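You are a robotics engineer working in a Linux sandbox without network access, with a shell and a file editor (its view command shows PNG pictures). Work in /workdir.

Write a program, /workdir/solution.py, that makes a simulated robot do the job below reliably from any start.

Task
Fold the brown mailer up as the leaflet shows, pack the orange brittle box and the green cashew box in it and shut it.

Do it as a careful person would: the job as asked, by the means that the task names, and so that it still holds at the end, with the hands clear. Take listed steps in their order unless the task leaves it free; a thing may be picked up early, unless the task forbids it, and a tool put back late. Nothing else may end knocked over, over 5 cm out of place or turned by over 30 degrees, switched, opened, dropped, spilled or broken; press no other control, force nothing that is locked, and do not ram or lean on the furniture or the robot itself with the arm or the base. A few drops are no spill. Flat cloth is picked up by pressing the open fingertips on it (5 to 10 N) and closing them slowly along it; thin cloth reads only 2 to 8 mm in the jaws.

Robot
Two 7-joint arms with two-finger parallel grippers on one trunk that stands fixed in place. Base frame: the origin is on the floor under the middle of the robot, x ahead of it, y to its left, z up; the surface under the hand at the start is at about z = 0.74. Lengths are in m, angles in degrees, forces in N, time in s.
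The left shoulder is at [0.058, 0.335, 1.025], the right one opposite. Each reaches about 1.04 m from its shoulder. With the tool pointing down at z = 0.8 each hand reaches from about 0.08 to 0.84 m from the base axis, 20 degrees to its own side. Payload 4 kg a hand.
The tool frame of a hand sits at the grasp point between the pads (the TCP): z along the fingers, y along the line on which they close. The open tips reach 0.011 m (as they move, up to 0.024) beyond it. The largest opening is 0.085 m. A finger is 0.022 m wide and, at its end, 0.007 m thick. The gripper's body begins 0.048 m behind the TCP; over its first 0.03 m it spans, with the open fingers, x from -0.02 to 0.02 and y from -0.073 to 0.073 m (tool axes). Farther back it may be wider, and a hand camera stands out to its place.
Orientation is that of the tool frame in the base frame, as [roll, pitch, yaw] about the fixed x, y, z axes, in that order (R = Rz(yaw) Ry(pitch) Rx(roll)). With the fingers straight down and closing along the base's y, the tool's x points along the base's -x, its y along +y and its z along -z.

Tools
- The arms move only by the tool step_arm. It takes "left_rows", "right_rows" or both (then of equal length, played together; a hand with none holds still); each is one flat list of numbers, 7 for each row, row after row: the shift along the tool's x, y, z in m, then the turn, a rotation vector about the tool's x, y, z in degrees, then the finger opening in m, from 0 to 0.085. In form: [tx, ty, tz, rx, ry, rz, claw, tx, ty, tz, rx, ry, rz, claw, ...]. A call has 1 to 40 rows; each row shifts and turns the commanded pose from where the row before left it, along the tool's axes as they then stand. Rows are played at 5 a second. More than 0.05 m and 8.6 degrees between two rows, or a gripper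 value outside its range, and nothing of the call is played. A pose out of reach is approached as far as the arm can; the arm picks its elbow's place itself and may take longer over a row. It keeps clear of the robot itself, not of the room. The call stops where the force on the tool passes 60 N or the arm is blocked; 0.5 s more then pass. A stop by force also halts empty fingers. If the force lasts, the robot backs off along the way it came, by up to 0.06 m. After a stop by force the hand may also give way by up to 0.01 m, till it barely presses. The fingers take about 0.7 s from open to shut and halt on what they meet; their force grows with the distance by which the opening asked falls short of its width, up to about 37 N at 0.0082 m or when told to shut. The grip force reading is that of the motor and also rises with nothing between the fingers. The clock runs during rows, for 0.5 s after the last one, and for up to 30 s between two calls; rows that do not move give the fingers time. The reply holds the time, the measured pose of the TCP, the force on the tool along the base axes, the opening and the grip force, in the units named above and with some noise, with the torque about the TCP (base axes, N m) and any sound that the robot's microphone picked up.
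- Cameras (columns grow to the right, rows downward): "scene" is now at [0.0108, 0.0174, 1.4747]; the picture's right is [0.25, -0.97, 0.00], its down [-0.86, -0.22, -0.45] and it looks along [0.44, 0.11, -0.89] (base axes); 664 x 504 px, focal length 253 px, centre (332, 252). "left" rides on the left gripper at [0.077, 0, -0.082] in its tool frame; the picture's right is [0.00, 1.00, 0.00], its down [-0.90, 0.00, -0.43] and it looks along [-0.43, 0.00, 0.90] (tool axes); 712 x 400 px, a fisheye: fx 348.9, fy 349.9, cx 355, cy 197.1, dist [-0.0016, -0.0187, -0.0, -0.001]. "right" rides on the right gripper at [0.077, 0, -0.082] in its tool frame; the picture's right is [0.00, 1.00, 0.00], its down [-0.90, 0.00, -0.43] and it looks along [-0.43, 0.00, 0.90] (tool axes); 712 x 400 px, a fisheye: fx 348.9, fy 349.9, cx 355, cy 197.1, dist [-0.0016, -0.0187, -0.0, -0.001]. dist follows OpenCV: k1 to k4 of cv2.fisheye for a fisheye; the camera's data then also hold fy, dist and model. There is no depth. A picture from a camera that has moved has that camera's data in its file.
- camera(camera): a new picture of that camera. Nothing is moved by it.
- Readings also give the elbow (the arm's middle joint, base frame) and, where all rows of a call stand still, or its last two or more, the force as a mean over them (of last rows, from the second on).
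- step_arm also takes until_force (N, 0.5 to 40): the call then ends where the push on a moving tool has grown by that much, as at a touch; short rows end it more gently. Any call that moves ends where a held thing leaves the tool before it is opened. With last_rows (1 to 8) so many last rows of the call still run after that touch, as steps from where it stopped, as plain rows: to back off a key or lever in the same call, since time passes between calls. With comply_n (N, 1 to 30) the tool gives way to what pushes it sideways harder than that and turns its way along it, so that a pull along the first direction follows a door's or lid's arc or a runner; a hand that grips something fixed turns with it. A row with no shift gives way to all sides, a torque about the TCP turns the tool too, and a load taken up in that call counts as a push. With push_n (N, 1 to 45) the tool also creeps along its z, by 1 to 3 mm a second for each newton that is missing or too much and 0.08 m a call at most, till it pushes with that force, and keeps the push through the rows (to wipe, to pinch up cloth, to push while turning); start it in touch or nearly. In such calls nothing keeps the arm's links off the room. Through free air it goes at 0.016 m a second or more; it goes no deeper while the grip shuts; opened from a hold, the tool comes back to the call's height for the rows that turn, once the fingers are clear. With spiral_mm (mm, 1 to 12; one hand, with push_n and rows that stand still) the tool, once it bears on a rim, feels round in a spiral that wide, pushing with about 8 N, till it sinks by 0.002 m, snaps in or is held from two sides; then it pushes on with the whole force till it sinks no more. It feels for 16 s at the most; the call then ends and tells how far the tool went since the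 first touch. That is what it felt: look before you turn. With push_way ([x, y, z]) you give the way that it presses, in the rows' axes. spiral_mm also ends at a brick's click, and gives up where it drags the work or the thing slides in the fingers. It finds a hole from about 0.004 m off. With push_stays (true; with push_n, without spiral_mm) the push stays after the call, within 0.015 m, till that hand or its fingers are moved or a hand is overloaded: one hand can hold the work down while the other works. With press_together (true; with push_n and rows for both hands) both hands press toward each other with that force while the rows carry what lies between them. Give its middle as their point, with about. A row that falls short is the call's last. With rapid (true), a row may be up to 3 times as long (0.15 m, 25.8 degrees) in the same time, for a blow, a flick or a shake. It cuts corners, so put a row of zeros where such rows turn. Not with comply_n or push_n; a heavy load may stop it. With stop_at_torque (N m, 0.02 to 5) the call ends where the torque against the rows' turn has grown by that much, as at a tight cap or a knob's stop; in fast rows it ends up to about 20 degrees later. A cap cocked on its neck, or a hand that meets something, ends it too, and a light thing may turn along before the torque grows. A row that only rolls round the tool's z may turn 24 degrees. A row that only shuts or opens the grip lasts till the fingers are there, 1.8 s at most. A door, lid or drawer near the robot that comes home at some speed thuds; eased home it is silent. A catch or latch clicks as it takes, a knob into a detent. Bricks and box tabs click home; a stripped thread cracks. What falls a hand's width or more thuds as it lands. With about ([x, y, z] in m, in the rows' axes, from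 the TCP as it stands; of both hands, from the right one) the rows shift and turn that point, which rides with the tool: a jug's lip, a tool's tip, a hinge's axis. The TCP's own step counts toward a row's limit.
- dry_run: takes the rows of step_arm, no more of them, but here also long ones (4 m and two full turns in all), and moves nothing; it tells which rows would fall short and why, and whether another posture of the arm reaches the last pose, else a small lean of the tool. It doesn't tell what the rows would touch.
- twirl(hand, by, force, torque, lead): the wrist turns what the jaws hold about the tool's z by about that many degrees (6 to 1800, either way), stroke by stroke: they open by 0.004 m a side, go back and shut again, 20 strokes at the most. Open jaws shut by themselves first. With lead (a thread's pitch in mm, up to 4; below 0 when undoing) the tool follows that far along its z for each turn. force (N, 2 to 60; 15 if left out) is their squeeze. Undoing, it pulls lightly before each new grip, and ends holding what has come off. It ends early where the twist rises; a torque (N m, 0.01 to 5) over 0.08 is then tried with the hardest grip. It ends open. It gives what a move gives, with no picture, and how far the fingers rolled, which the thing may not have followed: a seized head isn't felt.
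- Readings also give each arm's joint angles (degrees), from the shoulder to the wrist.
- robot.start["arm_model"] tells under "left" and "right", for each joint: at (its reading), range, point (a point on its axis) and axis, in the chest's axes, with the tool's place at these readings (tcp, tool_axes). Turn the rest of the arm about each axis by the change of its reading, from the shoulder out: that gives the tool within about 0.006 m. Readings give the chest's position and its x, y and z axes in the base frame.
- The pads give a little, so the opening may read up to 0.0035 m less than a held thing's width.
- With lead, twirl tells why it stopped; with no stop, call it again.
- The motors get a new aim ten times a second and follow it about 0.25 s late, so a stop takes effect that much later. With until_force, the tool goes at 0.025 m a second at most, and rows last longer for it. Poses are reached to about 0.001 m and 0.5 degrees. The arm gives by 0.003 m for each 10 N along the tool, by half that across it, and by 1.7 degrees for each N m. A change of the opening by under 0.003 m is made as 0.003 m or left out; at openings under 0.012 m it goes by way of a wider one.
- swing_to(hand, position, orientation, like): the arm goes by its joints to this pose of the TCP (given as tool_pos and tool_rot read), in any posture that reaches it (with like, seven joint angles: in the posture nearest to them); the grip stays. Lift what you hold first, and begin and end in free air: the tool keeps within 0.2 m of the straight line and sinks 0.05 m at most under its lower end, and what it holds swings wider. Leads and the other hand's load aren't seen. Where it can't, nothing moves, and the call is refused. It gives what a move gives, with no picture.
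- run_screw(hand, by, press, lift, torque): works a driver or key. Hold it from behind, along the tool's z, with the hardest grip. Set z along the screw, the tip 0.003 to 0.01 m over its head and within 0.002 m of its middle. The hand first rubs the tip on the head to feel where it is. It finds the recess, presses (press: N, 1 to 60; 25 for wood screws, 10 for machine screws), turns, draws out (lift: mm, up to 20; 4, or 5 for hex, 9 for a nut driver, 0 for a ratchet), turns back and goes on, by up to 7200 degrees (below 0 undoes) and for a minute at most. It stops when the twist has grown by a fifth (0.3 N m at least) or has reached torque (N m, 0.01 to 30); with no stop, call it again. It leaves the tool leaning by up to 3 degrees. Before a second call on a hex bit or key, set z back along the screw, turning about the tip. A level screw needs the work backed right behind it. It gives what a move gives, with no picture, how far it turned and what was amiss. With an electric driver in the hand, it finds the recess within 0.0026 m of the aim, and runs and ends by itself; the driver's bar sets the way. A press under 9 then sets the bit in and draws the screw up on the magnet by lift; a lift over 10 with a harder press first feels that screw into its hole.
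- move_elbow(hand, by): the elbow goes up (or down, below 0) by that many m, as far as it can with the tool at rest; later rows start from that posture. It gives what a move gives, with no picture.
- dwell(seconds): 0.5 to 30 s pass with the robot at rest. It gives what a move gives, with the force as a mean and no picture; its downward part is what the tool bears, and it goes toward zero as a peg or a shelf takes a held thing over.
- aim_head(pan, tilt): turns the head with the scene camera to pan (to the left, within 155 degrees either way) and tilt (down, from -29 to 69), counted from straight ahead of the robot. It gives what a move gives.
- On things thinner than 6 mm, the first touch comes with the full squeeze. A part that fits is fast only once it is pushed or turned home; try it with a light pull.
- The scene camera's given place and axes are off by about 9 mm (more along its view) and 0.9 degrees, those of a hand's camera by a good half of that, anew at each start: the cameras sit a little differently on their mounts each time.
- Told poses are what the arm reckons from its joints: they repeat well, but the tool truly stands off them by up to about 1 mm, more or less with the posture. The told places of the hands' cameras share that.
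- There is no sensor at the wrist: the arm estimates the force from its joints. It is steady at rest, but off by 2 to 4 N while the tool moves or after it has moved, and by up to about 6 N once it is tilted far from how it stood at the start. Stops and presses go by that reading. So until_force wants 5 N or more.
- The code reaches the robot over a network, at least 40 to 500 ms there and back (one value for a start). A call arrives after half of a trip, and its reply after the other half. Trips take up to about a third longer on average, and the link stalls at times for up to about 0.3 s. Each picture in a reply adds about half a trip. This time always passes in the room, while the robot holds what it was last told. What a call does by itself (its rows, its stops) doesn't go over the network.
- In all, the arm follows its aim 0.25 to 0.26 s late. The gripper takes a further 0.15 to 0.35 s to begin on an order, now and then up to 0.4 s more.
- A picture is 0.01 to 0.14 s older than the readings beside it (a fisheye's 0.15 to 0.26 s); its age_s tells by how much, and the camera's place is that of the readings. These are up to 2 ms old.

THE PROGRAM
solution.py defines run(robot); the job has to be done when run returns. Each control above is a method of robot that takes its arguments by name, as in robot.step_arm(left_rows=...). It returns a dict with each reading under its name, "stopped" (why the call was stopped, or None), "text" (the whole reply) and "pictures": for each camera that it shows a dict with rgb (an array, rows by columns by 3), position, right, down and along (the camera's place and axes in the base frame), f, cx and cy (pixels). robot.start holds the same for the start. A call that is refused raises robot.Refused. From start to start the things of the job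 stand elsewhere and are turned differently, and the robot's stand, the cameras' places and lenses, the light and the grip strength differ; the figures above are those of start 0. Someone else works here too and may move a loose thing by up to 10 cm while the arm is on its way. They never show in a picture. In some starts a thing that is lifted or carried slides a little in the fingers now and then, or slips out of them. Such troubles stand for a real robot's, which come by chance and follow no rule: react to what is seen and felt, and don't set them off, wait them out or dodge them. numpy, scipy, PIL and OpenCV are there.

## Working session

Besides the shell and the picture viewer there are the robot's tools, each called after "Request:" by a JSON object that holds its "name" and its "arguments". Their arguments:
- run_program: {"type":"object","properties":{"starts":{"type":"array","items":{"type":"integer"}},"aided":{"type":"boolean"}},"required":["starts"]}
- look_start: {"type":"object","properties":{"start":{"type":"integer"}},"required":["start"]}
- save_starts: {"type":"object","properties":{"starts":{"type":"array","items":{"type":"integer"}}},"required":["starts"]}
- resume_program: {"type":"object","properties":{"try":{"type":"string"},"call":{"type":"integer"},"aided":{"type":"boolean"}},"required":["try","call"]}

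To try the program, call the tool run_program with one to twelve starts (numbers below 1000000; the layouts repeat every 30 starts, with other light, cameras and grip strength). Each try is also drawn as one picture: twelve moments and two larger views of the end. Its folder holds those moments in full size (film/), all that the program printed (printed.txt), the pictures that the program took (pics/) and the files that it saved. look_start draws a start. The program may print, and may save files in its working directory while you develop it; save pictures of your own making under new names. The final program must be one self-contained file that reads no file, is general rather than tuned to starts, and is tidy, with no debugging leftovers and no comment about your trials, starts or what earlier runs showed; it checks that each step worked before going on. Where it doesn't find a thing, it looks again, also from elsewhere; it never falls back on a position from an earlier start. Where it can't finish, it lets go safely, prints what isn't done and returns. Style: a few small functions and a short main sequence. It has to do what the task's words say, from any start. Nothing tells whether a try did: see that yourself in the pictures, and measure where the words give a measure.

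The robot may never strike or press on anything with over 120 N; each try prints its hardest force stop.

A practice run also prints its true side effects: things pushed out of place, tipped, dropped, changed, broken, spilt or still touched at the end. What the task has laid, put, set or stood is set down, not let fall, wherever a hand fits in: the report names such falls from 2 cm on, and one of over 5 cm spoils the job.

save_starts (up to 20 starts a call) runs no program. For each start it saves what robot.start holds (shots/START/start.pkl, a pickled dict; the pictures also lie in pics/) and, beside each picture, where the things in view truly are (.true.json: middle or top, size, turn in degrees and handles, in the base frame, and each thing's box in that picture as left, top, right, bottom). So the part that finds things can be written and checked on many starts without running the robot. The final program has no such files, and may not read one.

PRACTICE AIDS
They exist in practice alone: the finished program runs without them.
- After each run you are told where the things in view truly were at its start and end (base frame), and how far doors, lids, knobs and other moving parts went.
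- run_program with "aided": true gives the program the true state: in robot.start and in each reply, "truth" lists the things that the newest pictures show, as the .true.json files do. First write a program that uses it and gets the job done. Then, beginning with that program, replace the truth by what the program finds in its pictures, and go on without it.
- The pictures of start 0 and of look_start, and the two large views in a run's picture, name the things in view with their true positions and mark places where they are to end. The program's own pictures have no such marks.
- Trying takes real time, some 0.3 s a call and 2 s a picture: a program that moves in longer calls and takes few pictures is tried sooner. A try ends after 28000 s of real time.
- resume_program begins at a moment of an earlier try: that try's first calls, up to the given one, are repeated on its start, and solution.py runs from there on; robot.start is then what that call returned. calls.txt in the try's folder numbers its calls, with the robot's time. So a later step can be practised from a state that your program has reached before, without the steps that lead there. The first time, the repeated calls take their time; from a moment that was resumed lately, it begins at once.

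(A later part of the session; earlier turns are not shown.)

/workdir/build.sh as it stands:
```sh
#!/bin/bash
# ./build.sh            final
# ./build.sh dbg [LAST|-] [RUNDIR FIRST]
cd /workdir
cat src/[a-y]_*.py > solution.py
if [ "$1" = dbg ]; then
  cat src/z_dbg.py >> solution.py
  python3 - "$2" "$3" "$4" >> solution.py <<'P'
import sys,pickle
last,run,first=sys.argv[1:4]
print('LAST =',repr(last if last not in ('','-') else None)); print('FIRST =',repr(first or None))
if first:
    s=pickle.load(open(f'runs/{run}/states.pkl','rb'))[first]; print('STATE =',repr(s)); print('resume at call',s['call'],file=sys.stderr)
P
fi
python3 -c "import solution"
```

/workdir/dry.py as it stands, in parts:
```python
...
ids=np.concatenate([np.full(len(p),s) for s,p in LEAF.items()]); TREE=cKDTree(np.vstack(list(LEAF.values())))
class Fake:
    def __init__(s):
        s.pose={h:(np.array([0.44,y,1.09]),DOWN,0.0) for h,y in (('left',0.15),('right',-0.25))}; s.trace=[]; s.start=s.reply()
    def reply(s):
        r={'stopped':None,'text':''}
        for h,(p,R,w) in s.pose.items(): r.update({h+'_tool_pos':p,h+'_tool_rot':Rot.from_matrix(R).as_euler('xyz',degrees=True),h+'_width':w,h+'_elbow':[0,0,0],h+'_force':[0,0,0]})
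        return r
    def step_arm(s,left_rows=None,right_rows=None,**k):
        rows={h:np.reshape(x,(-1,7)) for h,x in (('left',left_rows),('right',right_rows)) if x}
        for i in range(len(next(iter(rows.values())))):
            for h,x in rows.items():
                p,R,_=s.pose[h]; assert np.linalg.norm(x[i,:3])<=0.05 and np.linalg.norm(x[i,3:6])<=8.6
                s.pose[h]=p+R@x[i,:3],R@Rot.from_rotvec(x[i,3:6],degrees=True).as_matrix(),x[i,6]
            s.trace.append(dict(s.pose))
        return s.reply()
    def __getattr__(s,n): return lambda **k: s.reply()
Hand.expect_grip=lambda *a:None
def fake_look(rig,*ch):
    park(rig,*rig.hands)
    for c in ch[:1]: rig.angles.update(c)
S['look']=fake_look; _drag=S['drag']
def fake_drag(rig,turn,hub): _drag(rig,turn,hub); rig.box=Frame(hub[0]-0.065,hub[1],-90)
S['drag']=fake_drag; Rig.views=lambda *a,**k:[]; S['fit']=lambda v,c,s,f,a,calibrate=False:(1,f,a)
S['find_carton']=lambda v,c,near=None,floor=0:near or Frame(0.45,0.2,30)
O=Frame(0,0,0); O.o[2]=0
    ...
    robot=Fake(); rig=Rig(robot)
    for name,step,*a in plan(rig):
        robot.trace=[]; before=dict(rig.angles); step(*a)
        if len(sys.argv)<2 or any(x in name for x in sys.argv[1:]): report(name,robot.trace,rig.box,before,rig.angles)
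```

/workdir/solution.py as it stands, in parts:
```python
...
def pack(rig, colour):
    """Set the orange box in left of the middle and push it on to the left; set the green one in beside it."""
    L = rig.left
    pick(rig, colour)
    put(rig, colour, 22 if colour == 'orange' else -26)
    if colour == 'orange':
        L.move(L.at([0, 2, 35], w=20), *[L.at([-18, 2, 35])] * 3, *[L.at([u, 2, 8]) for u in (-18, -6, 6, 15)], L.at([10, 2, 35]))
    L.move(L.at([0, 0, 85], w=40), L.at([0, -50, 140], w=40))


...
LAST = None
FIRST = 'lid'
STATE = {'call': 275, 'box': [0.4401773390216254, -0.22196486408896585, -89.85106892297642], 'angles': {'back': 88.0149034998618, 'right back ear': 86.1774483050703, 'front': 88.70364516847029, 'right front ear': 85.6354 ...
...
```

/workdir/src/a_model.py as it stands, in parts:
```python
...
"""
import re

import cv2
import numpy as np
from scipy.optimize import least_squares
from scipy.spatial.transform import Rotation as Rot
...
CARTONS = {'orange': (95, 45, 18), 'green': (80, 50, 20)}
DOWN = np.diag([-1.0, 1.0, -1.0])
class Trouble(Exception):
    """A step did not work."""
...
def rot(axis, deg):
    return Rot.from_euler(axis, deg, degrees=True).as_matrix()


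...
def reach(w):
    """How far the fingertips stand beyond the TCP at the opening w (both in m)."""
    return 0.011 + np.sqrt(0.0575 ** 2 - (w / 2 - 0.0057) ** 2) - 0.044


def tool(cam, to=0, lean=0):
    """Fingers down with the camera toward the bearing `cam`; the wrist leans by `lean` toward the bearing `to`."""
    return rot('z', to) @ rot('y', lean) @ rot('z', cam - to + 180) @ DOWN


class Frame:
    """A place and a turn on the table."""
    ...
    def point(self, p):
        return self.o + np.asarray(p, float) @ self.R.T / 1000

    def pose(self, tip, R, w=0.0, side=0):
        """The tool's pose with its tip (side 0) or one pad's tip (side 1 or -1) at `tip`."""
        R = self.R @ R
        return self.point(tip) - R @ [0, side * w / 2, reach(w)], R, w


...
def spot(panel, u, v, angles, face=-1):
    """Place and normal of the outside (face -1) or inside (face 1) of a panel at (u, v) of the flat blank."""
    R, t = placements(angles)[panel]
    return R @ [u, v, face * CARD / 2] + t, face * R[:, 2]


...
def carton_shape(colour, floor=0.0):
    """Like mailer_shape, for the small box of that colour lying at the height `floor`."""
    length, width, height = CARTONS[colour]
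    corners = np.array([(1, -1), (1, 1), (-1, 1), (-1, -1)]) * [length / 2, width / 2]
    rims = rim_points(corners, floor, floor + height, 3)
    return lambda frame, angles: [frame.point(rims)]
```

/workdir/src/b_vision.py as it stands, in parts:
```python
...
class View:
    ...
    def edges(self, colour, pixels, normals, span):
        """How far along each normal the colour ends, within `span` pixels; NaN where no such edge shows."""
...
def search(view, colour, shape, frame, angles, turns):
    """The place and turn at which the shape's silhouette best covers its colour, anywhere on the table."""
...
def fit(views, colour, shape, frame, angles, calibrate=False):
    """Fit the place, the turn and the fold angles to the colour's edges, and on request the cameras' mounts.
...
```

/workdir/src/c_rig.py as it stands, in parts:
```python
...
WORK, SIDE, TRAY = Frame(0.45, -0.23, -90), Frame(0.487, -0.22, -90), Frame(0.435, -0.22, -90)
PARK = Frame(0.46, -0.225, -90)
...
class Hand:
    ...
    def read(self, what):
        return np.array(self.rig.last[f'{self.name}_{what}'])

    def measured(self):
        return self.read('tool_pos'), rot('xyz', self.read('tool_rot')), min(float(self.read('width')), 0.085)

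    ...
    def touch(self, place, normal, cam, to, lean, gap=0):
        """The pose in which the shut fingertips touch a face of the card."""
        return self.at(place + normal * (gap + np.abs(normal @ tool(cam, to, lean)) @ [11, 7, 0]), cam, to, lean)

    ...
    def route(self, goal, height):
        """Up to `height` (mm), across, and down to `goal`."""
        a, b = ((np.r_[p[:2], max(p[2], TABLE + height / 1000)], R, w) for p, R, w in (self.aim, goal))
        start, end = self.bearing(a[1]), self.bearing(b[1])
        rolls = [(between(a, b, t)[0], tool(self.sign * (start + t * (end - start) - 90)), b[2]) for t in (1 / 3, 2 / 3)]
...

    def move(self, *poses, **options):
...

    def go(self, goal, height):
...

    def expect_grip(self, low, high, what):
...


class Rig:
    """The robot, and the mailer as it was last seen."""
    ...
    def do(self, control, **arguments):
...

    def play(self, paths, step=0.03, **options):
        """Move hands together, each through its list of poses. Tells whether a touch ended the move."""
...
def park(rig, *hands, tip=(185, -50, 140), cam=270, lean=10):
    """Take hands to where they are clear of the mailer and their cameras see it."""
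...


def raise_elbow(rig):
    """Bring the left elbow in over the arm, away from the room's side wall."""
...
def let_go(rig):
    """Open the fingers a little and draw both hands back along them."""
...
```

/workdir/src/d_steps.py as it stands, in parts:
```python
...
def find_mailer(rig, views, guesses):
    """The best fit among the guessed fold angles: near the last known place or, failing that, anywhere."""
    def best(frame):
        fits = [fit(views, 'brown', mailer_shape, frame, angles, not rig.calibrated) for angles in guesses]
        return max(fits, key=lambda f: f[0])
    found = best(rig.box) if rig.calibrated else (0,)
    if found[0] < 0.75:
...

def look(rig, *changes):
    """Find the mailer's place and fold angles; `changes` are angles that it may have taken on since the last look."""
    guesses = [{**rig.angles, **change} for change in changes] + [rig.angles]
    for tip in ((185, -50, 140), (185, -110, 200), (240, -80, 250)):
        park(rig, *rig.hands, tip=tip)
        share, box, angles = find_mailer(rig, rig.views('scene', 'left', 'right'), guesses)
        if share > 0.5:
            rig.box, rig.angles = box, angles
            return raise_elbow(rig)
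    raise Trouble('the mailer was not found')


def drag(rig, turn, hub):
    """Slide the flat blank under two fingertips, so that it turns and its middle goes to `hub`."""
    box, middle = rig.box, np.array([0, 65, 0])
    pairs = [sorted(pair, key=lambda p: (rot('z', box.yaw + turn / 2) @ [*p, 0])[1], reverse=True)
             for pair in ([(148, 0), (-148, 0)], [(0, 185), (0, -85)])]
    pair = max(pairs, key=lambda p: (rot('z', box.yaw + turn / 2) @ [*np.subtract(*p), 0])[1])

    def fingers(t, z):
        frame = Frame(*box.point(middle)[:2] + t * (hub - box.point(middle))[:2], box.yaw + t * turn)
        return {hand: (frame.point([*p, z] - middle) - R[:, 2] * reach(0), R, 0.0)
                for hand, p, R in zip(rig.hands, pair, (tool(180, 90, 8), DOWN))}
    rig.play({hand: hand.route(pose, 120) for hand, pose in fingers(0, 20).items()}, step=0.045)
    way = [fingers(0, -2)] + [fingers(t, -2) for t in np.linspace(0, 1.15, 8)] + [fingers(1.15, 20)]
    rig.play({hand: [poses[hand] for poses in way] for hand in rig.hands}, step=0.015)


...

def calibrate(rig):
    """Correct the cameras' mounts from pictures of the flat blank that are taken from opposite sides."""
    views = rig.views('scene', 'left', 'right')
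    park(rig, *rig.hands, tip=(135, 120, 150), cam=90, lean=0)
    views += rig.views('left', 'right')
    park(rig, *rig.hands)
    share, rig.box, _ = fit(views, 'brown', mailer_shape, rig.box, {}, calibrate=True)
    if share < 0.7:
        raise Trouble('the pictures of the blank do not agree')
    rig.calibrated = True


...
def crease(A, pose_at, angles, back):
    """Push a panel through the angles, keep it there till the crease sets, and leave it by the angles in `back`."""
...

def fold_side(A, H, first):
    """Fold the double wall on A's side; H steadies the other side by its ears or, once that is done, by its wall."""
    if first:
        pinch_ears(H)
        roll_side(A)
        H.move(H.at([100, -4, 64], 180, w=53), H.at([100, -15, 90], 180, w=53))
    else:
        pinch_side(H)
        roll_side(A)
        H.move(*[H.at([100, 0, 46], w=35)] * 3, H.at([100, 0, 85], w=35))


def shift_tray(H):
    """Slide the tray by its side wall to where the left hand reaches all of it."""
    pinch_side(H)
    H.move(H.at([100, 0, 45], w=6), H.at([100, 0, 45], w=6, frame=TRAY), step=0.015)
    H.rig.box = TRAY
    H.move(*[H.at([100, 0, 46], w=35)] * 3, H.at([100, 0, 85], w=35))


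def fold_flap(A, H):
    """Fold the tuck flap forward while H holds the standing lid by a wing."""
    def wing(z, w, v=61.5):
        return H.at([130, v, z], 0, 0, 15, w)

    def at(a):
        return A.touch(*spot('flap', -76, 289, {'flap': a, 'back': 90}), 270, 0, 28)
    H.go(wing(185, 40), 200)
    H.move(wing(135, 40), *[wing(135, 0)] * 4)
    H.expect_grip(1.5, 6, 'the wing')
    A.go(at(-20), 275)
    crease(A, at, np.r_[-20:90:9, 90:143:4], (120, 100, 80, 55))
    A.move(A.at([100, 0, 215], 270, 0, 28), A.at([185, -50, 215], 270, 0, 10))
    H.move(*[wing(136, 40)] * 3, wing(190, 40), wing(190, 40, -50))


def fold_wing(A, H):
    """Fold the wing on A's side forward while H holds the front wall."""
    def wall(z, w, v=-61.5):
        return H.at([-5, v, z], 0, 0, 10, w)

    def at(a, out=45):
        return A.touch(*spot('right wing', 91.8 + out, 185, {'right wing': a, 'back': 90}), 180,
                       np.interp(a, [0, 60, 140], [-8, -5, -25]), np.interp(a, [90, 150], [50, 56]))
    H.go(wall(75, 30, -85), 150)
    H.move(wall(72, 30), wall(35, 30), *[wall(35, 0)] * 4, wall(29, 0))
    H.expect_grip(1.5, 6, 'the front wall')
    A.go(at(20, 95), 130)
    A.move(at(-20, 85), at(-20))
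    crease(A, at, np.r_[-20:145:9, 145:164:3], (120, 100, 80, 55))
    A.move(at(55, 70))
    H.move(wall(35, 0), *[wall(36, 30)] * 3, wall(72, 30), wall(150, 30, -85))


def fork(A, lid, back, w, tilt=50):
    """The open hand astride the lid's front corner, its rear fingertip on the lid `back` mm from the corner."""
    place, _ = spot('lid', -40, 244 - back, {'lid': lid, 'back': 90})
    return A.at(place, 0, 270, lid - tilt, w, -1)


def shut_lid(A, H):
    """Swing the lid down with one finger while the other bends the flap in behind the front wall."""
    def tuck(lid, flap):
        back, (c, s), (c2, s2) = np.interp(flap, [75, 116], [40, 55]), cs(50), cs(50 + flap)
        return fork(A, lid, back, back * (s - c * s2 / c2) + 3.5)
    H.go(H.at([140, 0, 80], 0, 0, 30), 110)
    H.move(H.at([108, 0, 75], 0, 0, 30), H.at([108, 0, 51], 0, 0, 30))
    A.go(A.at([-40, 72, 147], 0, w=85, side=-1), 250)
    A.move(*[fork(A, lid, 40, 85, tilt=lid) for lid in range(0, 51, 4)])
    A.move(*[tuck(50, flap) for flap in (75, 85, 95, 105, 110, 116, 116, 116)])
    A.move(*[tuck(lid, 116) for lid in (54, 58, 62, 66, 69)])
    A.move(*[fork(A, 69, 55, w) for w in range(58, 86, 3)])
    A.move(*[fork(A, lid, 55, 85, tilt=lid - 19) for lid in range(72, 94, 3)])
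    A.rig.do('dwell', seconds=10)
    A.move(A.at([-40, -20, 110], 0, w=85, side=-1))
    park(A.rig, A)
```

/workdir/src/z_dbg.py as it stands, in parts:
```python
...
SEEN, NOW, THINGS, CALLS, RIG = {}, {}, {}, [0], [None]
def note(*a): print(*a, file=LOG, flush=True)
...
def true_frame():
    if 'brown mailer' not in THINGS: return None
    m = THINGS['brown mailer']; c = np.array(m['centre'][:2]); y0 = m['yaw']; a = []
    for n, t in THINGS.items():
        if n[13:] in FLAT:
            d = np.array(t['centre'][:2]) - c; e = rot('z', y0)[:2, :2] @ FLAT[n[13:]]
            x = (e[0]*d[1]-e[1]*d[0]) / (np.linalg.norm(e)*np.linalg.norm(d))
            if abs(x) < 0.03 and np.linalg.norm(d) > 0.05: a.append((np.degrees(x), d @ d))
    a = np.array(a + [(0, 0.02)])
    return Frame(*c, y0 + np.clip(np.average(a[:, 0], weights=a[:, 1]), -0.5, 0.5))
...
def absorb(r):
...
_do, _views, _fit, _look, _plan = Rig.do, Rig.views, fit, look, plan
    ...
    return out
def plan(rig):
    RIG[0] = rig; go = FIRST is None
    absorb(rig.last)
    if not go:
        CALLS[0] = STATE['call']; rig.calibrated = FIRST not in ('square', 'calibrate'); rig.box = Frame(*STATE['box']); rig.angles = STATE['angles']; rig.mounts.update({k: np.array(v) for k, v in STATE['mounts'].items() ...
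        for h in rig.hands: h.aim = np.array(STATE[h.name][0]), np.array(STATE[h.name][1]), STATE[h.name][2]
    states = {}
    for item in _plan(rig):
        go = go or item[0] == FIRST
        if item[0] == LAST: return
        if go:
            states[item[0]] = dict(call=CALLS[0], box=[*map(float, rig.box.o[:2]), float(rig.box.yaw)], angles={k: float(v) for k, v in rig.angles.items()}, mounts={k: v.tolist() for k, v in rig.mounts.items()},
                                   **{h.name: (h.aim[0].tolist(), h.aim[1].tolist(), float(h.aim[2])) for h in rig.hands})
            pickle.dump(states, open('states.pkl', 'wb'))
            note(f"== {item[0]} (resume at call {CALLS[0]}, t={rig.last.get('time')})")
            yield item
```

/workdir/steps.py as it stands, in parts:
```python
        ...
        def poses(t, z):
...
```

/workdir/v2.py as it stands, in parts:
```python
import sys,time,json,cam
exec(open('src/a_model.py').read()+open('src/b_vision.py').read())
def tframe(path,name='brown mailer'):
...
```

```bash
cd /workdir && cp -r src keep/src_055 && python3 - <<'E'
import re
def sub(f,a,b):
    s=open(f).read(); assert s.count(a)==1,(f,a,s.count(a)); open(f,'w').write(s.replace(a,b))
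A,B,C,D='src/a_model.py','src/b_vision.py','src/c_rig.py','src/d_steps.py'
sub(A,"import re\n","import re\nfrom collections import namedtuple\nfrom contextlib import suppress\nfrom functools import partial\n")
sub(A,'''    def pose(self, tip''','''    def local(self, point):
        return (point - self.o) @ self.R * 1000

    def turn_to(self, other):
        return (other.yaw - self.yaw + 180) % 360 - 180

    def near(self, other, mm, degrees):
        return np.linalg.norm(self.local(other.o)) < mm and abs(self.turn_to(other)) < degrees

    def pose(self, tip''')
sub(D,'''        fits = [fit(views, 'brown', mailer_shape, frame, angles, not rig.calibrated) for angles in guesses]
        return max(fits, key=lambda f: f[0])
''','''        fits = [fit(views, 'brown', mailer_shape, frame, angles, not rig.calibrated) for angles in guesses]
        return max(fits, key=lambda f: f[0] + 0.01 * (f is fits[0]))
''')
s=open(D).read()
i,j=s.index('def look('),s.index('def drag(')
s=s[:i]+'''def look(rig, change=()):
    """Find the mailer's place and fold angles; it may have taken on the angles in `change`, fully or in part."""
    guesses = [{**rig.angles, **{panel: np.interp(share, [0, 1], [rig.angles.get(panel, 0), change[panel]])
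                                 for panel in change}} for share in ((1, 0.55, 0) if change else (1,))]
    for tip in ((185, -50, 140), (185, -110, 200), (240, -80, 250)):
        park(rig, *rig.hands, tip=tip)
        share, box, angles = find_mailer(rig, rig.views('scene', 'left', 'right'), guesses)
        if share > 0.5:
            rig.box, rig.angles = box, angles
            return raise_elbow(rig)
    raise Trouble('the mailer was not found')


'''+s[j:]
i,j=s.index('def drag('),s.index('def calibrate(')
s=s[:i]+'''def drag(rig, place):
    """Slide the blank under two fingertips toward a place; a long turn is made in strokes, clear of the table's edges."""
    box, middle, turn = rig.box, np.array([0, 65, 0]), rig.box.turn_to(place)
    hub = place.point([0, 65 if abs(turn) < 35 else 35, 0])
    shift = hub - box.point(middle)
    if abs(turn) >= 35:
        turn = np.clip(turn, -45, 45) * (np.linalg.norm(shift) < 0.04)
    leftward = rot('z', box.yaw + turn / 2)[1, :2]
    pair = max([(148, 0), (-148, 0)], [(-148, 0), (148, 0)], [(0, 185), (0, -85)], [(0, -85), (0, 185)],
               key=lambda p: leftward @ np.subtract(*p))

    def fingers(t, z):
        frame = Frame(*(box.point(middle) + t * shift)[:2], box.yaw + t * turn)
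        return {hand: (frame.point([*p, z] - middle) - R[:, 2] * reach(0), R, 0.0)
                for hand, p, R in zip(rig.hands, pair, (tool(180, 90, 8), DOWN))}
    rig.play({hand: hand.route(pose, 120) for hand, pose in fingers(0, 20).items()}, step=0.045)
    way = [fingers(0, -2)] + [fingers(t, -2) for t in np.linspace(0, 1.15, 8)] + [fingers(1.15, 20)]
    rig.play({hand: [poses[hand] for poses in way] for hand in rig.hands}, step=0.015)


def pinch_front(H):
    """Take the standing front wall between the fingers."""
    H.go(H.at([-5, -85, 75], 0, 0, 10, 30), 150)
    H.move(*[H.at([-5, -61.5, z], 0, 0, 10, w) for z, w in [(72, 30), (35, 30)] + [(35, 0)] * 4])
    H.expect_grip(1.5, 6, 'the front wall')


def release_front(H):
    H.move(*[H.at([-5, -61.5, z], 0, 0, 10, w) for z, w in [(35, 0)] + [(36, 30)] * 3 + [(72, 30)]],
           H.at([-5, -85, 150], 0, 0, 10, 30))


def shift_tray(rig, place):
    """Slide the tray to a place by its front wall."""
    pinch_front(rig.right)
    rig.box = place
    rig.right.move(rig.right.at([-5, -61.5, 35], 0, 0, 10), step=0.015)
    release_front(rig.right)


def bring(rig, place):
    """If the mailer is not near the place, slide it there."""
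    if not rig.box.near(place, 22, 6):
        for _ in range(14):
            (shift_tray if rig.angles.get('right outer', 0) > 80 else drag)(rig, place)
            look(rig)
            if rig.box.near(place, 10, 2.5):
                return
        raise Trouble('the mailer would not slide into place')


'''+s[j:]
s=s.replace('''    views = rig.views('scene', 'left', 'right')
    park(rig, *rig.hands, tip=(135''','''    park(rig, *rig.hands)
    views = rig.views('scene', 'left', 'right')
    park(rig, *rig.hands, tip=(135''')
s=s.replace('''    park(rig, *rig.hands)
    share, rig.box, _ = fit(views, 'brown', mailer_shape, rig.box, {}, calibrate=True)
    if share < 0.7:
        raise Trouble('the pictures of the blank do not agree')
    rig.calibrated = True
''','''    rig.calibrated = fit(views, 'brown', mailer_shape, rig.box, {}, calibrate=True)[0] > 0.7
''')
i,j=s.index('def shift_tray(H)'),s.index('def fold_flap(')
s=s[:i]+s[j:]
s=s.replace("np.r_[-20:90:9, 90:143:4]","np.r_[-20:90:9, 90:135:4]")
i,j=s.index('def fold_wing('),s.index('def fork(')
s=s[:i]+'''def fold_wing(A, H):
    """Fold the wing on A's side forward while H holds the front wall."""
    def at(a, out=45):
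        return A.touch(*spot('right wing', 91.8 + out, 185, {'right wing': a, 'back': 90}), 180,
                       np.interp(a, [0, 60, 140], [-8, -5, -25]), np.interp(a, [90, 150], [50, 56]))
    pinch_front(H)
    H.move(H.at([-5, -61.5, 29], 0, 0, 10))
    A.go(at(20, 95), 130)
    A.move(at(-20, 85), at(-20))
    crease(A, at, np.r_[-20:145:9, 145:164:3], (120, 100, 80, 55))
    A.move(at(55, 70))
    release_front(H)


'''+s[j:]
i=s.index("    H.go(H.at([140, 0, 80]")
s=s[:i]+'''    H.go(H.at([140, 0, 80], 0, 0, 30), 110)
    H.move(H.at([108, 0, 75], 0, 0, 30), H.at([108, 0, 51], 0, 0, 30))
    behind = min(A.rig.angles.get('lid', 0), 50) - 7
    A.go(fork(A, behind, 38, 85, tilt=behind), 250)
    A.move(*[fork(A, lid, 40, 85, tilt=lid) for lid in np.linspace(behind + 7, 48, 13)])
    A.move(*[tuck(50, flap) for flap in (75, 85, 95, 105, 110, 116, 116, 116)])
    A.move(*[tuck(lid, 116) for lid in (54, 58, 62, 66, 69)])
    A.move(*[fork(A, 69, 55, w) for w in range(58, 86, 3)])
    A.move(*[fork(A, lid, 55, 85, tilt=lid - 19) for lid in range(72, 94, 3)])
    A.move(A.at([-40, -20, 110], 0, w=85, side=-1), A.at([0, -48, 110], 0))
    H.move(H.at([108, 0, 75], 0, 0, 30), H.at([185, -50, 140], 0, 0, 10))


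def press_lid(A):
    """Press the lid home lightly by the middle of its front edge."""
    A.go(A.at([0, -48, 85], 0), 110)
    A.move(A.at([0, -48, 60], 0), step=0.005)
    A.rig.do('dwell', seconds=10)
    A.move(A.at([0, -48, 66], 0), step=0.001)
'''
open(D,'w').write(s)
E
cat > src/e_pack.py <<'E'


# ---------------------------------------------------------------- packing

def find_carton(views, colour, near=None, floor=0.0):
    """The small box's frame in these views, or None."""
    shape = carton_shape(colour, floor)
    frame = search(views[0], colour, shape, near or Frame(0.45, 0.2, 0), {}, range(0, 180, 15))
    share, frame, _ = fit(views, colour, shape, frame, {})
    return frame if share > 0.5 else None


def locate_carton(rig, colour, cameras=('scene', 'left', 'right')):
    """Look for a small box: from where the cameras are, then from above the tray and the table."""
    for place in (None, (0, -50, 150), (380, -30, 270), (520, -30, 270)):
        if place:
            rig.left.go(rig.left.at(place, frame=PARK), place[2])
        for name in ('left', 'scene') if place else cameras:
            frame = find_carton(rig.views(name), colour)
            if frame:
                return frame
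    raise Trouble(f'the {colour} box was not found')


def carton_extent(rig, colour, frame):
    """How far the small box reaches from the tray's middle, along u and along v."""
    rims = carton_shape(colour)(frame, {})[0]
    return np.abs(rig.box.local(rims[0]) - [0, 2, 0]).max(0)[:2]


def slide_carton(rig, colour, frame, goal):
    """Press a fingertip on a small box and slide it to the place `goal` (u, v)."""
    L, top = rig.left, CARTONS[colour][2]
    start, goal = rig.box.local(frame.o)[:2] * [-1, 1], np.multiply(goal, [-1, 1])
    L.go(L.at([*start, 75]), 110)
    L.move(L.at([*start, top - 5]), until_force=7)
    z = rig.box.local(L.measured()[0])[2] - 1000 * reach(0) - 3
    L.move(L.at([*start, z]), L.at([*goal, z]), L.at([*goal, z + 10]), step=0.008)
    L.move(L.at([*goal, 85]), L.at([0, -50, 140]))


def pick(rig, colour, frame):
    """Take a small box by its long sides with the left hand, after a close look at it."""
    L, width = rig.left, CARTONS[colour][1]

    def over(z, w):
        return Frame(*frame.o[:2], (frame.yaw - 190) % 180 + 190).pose([0, 0, z], tool(0), w / 1000)
    for _ in range(4):
        L.go(over(60, width + 24), 110)
        aimed, frame = frame, locate_carton(rig, colour, ('left', 'scene'))
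        if frame.near(aimed, 12, 360):
            break
    L.go(over(30, width + 24), 0)
    if L.move(over(6, width + 24), until_force=9):
        raise Trouble(f'the fingers came down on the {colour} box')
    L.move(*[over(3, width - 6)] * 4)
    L.expect_grip(width - 4.5, width + 3, f'the {colour} box')


def put(rig, colour, u):
    """Carry the held box low to the tray and set it down inside, `u` mm to the left of the middle."""
    L, width = rig.left, CARTONS[colour][1]

    def at(u, v, z, w=width - 6):
        return L.at([u, v, z], w=w)
    L.go(at(190, -20, 35), 55)
    L.expect_grip(width - 4.5, width + 3, f'the {colour} box any more')
    L.move(at(190, -20, 80), at(u, -10, 80), at(u, 4, 80))
    L.expect_grip(width - 4.5, width + 3, f'the {colour} box any more')
    held = find_carton(rig.views('left'), colour, rig.box, floor=77)
    v = 4 - np.clip(rig.box.local(held.o)[1] - 4, -25, 25) if held else 4
    L.move(at(u, v, 76))
    L.move(at(u, v, 5.5), until_force=12)
    z = rig.box.local(L.measured()[0])[2] - 1000 * reach((width - 6) / 1000)
    if z > 40:
        L.move(at(u, v, 85), at(u, -20, 85), at(230, -20, 85), at(230, -20, 30))
        L.move(at(230, -20, 3), until_force=12)
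        raise Trouble(f'the {colour} box came down on the rim')
    L.move(*[at(u, v, z + 1, width + 7)] * 4, at(u, v, max(z, 35), width + 7))


def pack(rig, colour):
    """Set the orange box in left of the middle and push it on to the left, the green one beside it."""
    L, frame = rig.left, locate_carton(rig, colour)
    u, v, _ = rig.box.local(frame.o)
    if abs(u) < 100 and abs(v) < 62:
        return slide_carton(rig, colour, frame, (np.clip(u, -35, 35), 4))
    if abs(u) < 170 and abs(v) < 130:
        return slide_carton(rig, colour, frame, (np.sign(u) * 210, v))
    pick(rig, colour, frame)
    put(rig, colour, 22 if colour == 'orange' else -26)
    if colour == 'orange':
        L.move(L.at([0, 4, 35], w=20), *[L.at([-18, 4, 35])] * 3, *[L.at([u, 4, 8]) for u in (-18, -6, 6, 15)], L.at([10, 4, 35]))
    L.move(L.at([0, 0, 85], w=40), L.at([0, -50, 140], w=40))


def packed(rig, colour):
    """Look whether the small box lies in the tray, clear of where the wings and the flap go."""
    return all(carton_extent(rig, colour, locate_carton(rig, colour)) < [88, 59])
E
cat > src/f_main.py <<'E'


# ---------------------------------------------------------------- the job

Step = namedtuple('Step', 'name place angles act check')


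def plan(rig):
    """The steps in the leaflet's order, each with where the mailer has to lie and the fold angles that it leaves."""
    L, R = rig.hands

    def step(name, place, angles, action, *arguments, check=None):
        return Step(name, place, angles, partial(action, *arguments), check or partial(folded, rig, angles))

    def ears(A, H):
        return step(f'{A.name} ears', WORK, {f'{A.name} back ear': 88, f'{A.name} front ear': 88}, fold_ears, A, H)

    def side(A, H, place):
        outer, top, inner = (f'{A.name} {part}' for part in ('outer', 'top', 'inner'))
        return (step(f'{A.name} side lifted', place, {outer: 20, inner: 17}, lift_side, A, H),
                step(f'{A.name} side wall', place, {outer: 90, top: 91, inner: 89, 'back': 90, 'front': 90}, fold_side, A, H))
    return [step('blank measured', WORK, {}, calibrate, rig, check=lambda: rig.calibrated),
            step('back wall lifted', WORK, {'back': 16, 'right back ear': 10}, lift_wall, R, L, 'back'),
            step('back wall', WORK, {'back': 78}, fold_back_wall, R, L),
            step('front wall lifted', WORK, {'front': 16}, lift_wall, R, L, 'front'),
            step('front wall', WORK, {'front': 78}, fold_front_wall, R, L),
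            ears(R, L), ears(L, R), *side(R, L, SIDE), *side(L, R, TRAY),
            *[step(f'{colour} box', TRAY, {}, pack, rig, colour, check=partial(packed, rig, colour)) for colour in CARTONS],
            step('tuck flap', TRAY, {'flap': 78}, fold_flap, R, L),
            step('right wing', TRAY, {'right wing': 91}, fold_wing, R, L),
            step('left wing', TRAY, {'left wing': 91}, fold_wing, L, R),
            step('lid tucked in', TRAY, {'lid': 87, 'flap': 90}, shut_lid, R, L),
            step('lid pressed home', None, {'lid': 90}, press_lid, R)]


def folded(rig, angles):
    return all(rig.angles.get(panel, 0) > max(angle - 9, angle / 2) for panel, angle in angles.items())


def attempt(rig, step):
    """Do a step and look whether it worked."""
    bring(rig, step.place or rig.box)
    try:
        step.act()
    except (Trouble, rig.robot.Refused) as trouble:
        print(f'{step.name}: {trouble}')
        let_go(rig)
    look(rig, step.angles)
    return step.check()


def run(robot):
    rig = Rig(robot)
    steps, done, failures = plan(rig), 0, []
    try:
        get_ready(rig)
        look(rig)
        while done < len(steps):
            if attempt(rig, steps[done]):
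                done += 1
                continue
            failures.append(done)
            if failures.count(done) == 4:
                raise Trouble(f'{steps[done].name} failed four times')
            if done and not folded(rig, steps[done - 1].angles):
                done -= 1
        print('The mailer is folded, packed and shut.')
    except (Trouble, robot.Refused) as trouble:
        with suppress(Trouble, robot.Refused):
            let_go(rig)
            park(rig, *rig.hands)
        print(f'Stopped: {trouble}. Not done: {", ".join(step.name for step in steps[done:])}.')
E
python3 - <<'E'
def sub(f,a,b):
    s=open(f).read(); assert s.count(a)==1,(f,a,s.count(a)); open(f,'w').write(s.replace(a,b))
D='src/d_steps.py'
sub(D,'def fold_side(A, H, first):','def fold_side(A, H):')
sub(D,'    if first:\n',"    if A.name == 'right':\n")
Z='src/z_dbg.py'
s=open(Z).read()
s=s[:s.index('def plan(rig):')]+'''_attempt, _get_ready, STATES = attempt, get_ready, {}
class Last(Exception): pass
def attempt(rig, step):
    if step.name == LAST: raise Last
    name = step.name
    while name in STATES: name += '+'
    STATES[name] = dict(call=CALLS[0], box=[*map(float, rig.box.o[:2]), float(rig.box.yaw)], angles={k: float(v) for k, v in rig.angles.items()}, mounts={k: v.tolist() for k, v in rig.mounts.items()},
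                        **{h.name: (h.aim[0].tolist(), h.aim[1].tolist(), float(h.aim[2])) for h in rig.hands})
    pickle.dump(STATES, open('states.pkl', 'wb'))
    note(f"== {name} (resume at call {CALLS[0]}, t={rig.last.get('time')})")
    ok = _attempt(rig, step)
    if not ok: note('!! FAILED', name); print('failed:', name)
    return ok
def plan(rig):
    steps = _plan(rig); absorb(rig.last)
    return steps[[s.name for s in steps].index(FIRST.rstrip('+')):] if FIRST else steps
def get_ready(rig):
    global look
    if not FIRST: return _get_ready(rig)
    CALLS[0] = STATE['call']; rig.calibrated = not FIRST.startswith('blank'); rig.box = Frame(*STATE['box']); rig.angles = STATE['angles']; rig.mounts.update({k: np.array(v) for k, v in STATE['mounts'].items()})
    for h in rig.hands: h.aim = np.array(STATE[h.name][0]), np.array(STATE[h.name][1]), STATE[h.name][2]
    def look(rig):
        global look
        look = _look
_run, _print = run, print
def print(*a): _print(*a); note('!! PRINT', *a)
def run(robot):
    try: _run(robot)
    except Last: pass
    note('END', {k: round(v) for k, v in NOW.items()})
'''
s=s.replace("/ (np.linalg.norm(e)*np.linalg.norm(d))","/ (np.linalg.norm(e)*np.linalg.norm(d) + 1e-9)")
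open(Z,'w').write(s)
s=open('dry.py').read()
s=s.replace("def fake_drag(rig,turn,hub): _drag(rig,turn,hub); rig.box=Frame(hub[0]-0.065,hub[1],-90)","def fake_drag(rig,place): _drag(rig,place); rig.box=place")
s=s.replace("def fake_look(rig,*ch):","def fake_look(rig,ch=()):").replace("    for c in ch[:1]: rig.angles.update(c)","    rig.angles.update(ch)")
s=s.replace("near or Frame(0.45,0.2,30)","near or Frame(0.45,0.2,30)")
s=s.replace("""    for name,step,*a in plan(rig):
        robot.trace=[]; before=dict(rig.angles); step(*a)""","""    for step in plan(rig):
        robot.trace=[]; before=dict(rig.angles); name=step.name; attempt(rig,step)""")
s=s.replace("class Fake:\n","class Fake:\n    Refused=KeyError\n")
open('dry.py','w').write(s)
E
./build.sh dbg && python3 dry.py
```

```text
blank measured   60 rows 
back wall lifted  132 rows L/base -1 (link 8); L/lo 1 (link 8); R/ro 5 (padP 101)
back wall     120 rows wall 28 (row 83); L/F -1 (padN 8); L/lfe -1 (link 8)
front wall lifted   80 rows L/base -1 (link 8); L/lo 0 (link 8); R/ro 6 (padN 69)
front wall     58 rows near right 8 (row 17); hands 28 (row 44)
right ears     83 rows near right 24 (row 49); R/ro 6 (padN 19)
left ears      82 rows R/rbe 1 (link 8); R/rfe 1 (link 8); leaflet 13 (layout 10 body row 16); L/lo 5 (padP 19)
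right side lifted   95 rows L/lfe 0 (link 6); L/lo -1 (folP 6); R/rfe 2 (link 10); L/lt 4 (folP 14); R/rbe 1 (link 14); hands 14 (row 76)
right side wall  157 rows near right 16 (row 91); L/LID -1 (folN 10); L/T -1 (link 11); L/lw -1 (link 23); L/lbe -1 (folN 26); L/lfe -1 (folP 26); R/T 4 (body 46); hands 22 (row 61); R/LID 4 (body 64); R/rw 4 (body 66); R/rbe -1 (padN 95); R/rfe -1 (link 120)
left side lifted  163 rows R/T -1 (cam 21); R/LID 2 (link 38); R/F -1 (padP 46); hands 17 (row 144); L/T 4 (body 144)
left side wall  136 rows R/LID 4 (body 6); R/T 4 (body 3); R/rw 4 (body 6); R/rbe 2 (padN 10); R/rfe 2 (padN 7); R/ro 0 (padN 7); R/rt 1 (padP 10); R/ri 0 (padP 10); L/T 4 (body 28); L/LID 4 (body 46); L/lw 4 (body 48); L/lbe -1 (padP 82); L/lfe -1 (link 102)
orange box     63 rows L/LID 0 (body 47); L/T 0 (body 32)
green box      56 rows far left 26 (row 35); L/LID 0 (body 44); L/T 0 (body 34); L/ri 6 (link 39)
tuck flap     135 rows L/lw -1 (padN 37); hands 15 (row 76)
right wing    140 rows L/F -1 (padP 43); R/LID 3 (link 88); R/T 5 (link 88); L/T 5 (link 101)
left wing     140 rows R/F -1 (padP 43); leaflet 15 (layout 10 link row 60); L/LID 4 (link 88); L/T 6 (link 88); R/T 5 (link 101)
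lid tucked in  166 rows near right 25 (row 120); L/lbe 4 (padP 38); L/lfe 4 (padN 38); L/lo -1 (padP 38); L/lt -1 (padP 38); L/li 1 (padP 38); hands 23 (row 100); R/F 2 (padP 105)
lid pressed home   82 rows R/LID -1 (padN 44); R/T 1 (folP 39); R/F 1 (folP 39)
```

```bash
cd /workdir && python3 - <<'E'
s=open('src/e_pack.py').read()
s=s.replace("(np.clip(u, -35, 35), 4)","(np.clip(u, -35, 35), 2)").replace("at(u, 4, 80)","at(u, 2, 80)").replace("v = 4 - np.clip(rig.box.local(held.o)[1] - 4, -25, 25) if held else 4","v = 2 - np.clip(rig.box.local(held.o)[1] - 2, -25, 25) if held else 2")
s=s.replace("[0, 4, 35]","[0, 2, 35]").replace("[-18, 4, 35]","[-18, 2, 35]").replace("[u, 4, 8]","[u, 2, 8]").replace("[10, 4, 35]","[10, 2, 35]")
open('src/e_pack.py','w').write(s)
E
cat > sm <<'E'
#!/bin/bash
# ./sm [n]: summary of the last n runs
for d in $(ls -d /workdir/runs/* | tail -${1:-1}); do echo "##### $d: $(cat $d/printed.txt | tr '\n' '|' | cut -c1-700)"; [ -f $d/log.txt ] && grep -E "^!!|^END|STOP|ELB0.4|!!off" $d/log.txt | grep -v "left the tool" | cut -c1-${2:-230}; done
E
chmod +x sm
./build.sh dbg; nproc
```

```text
2
```

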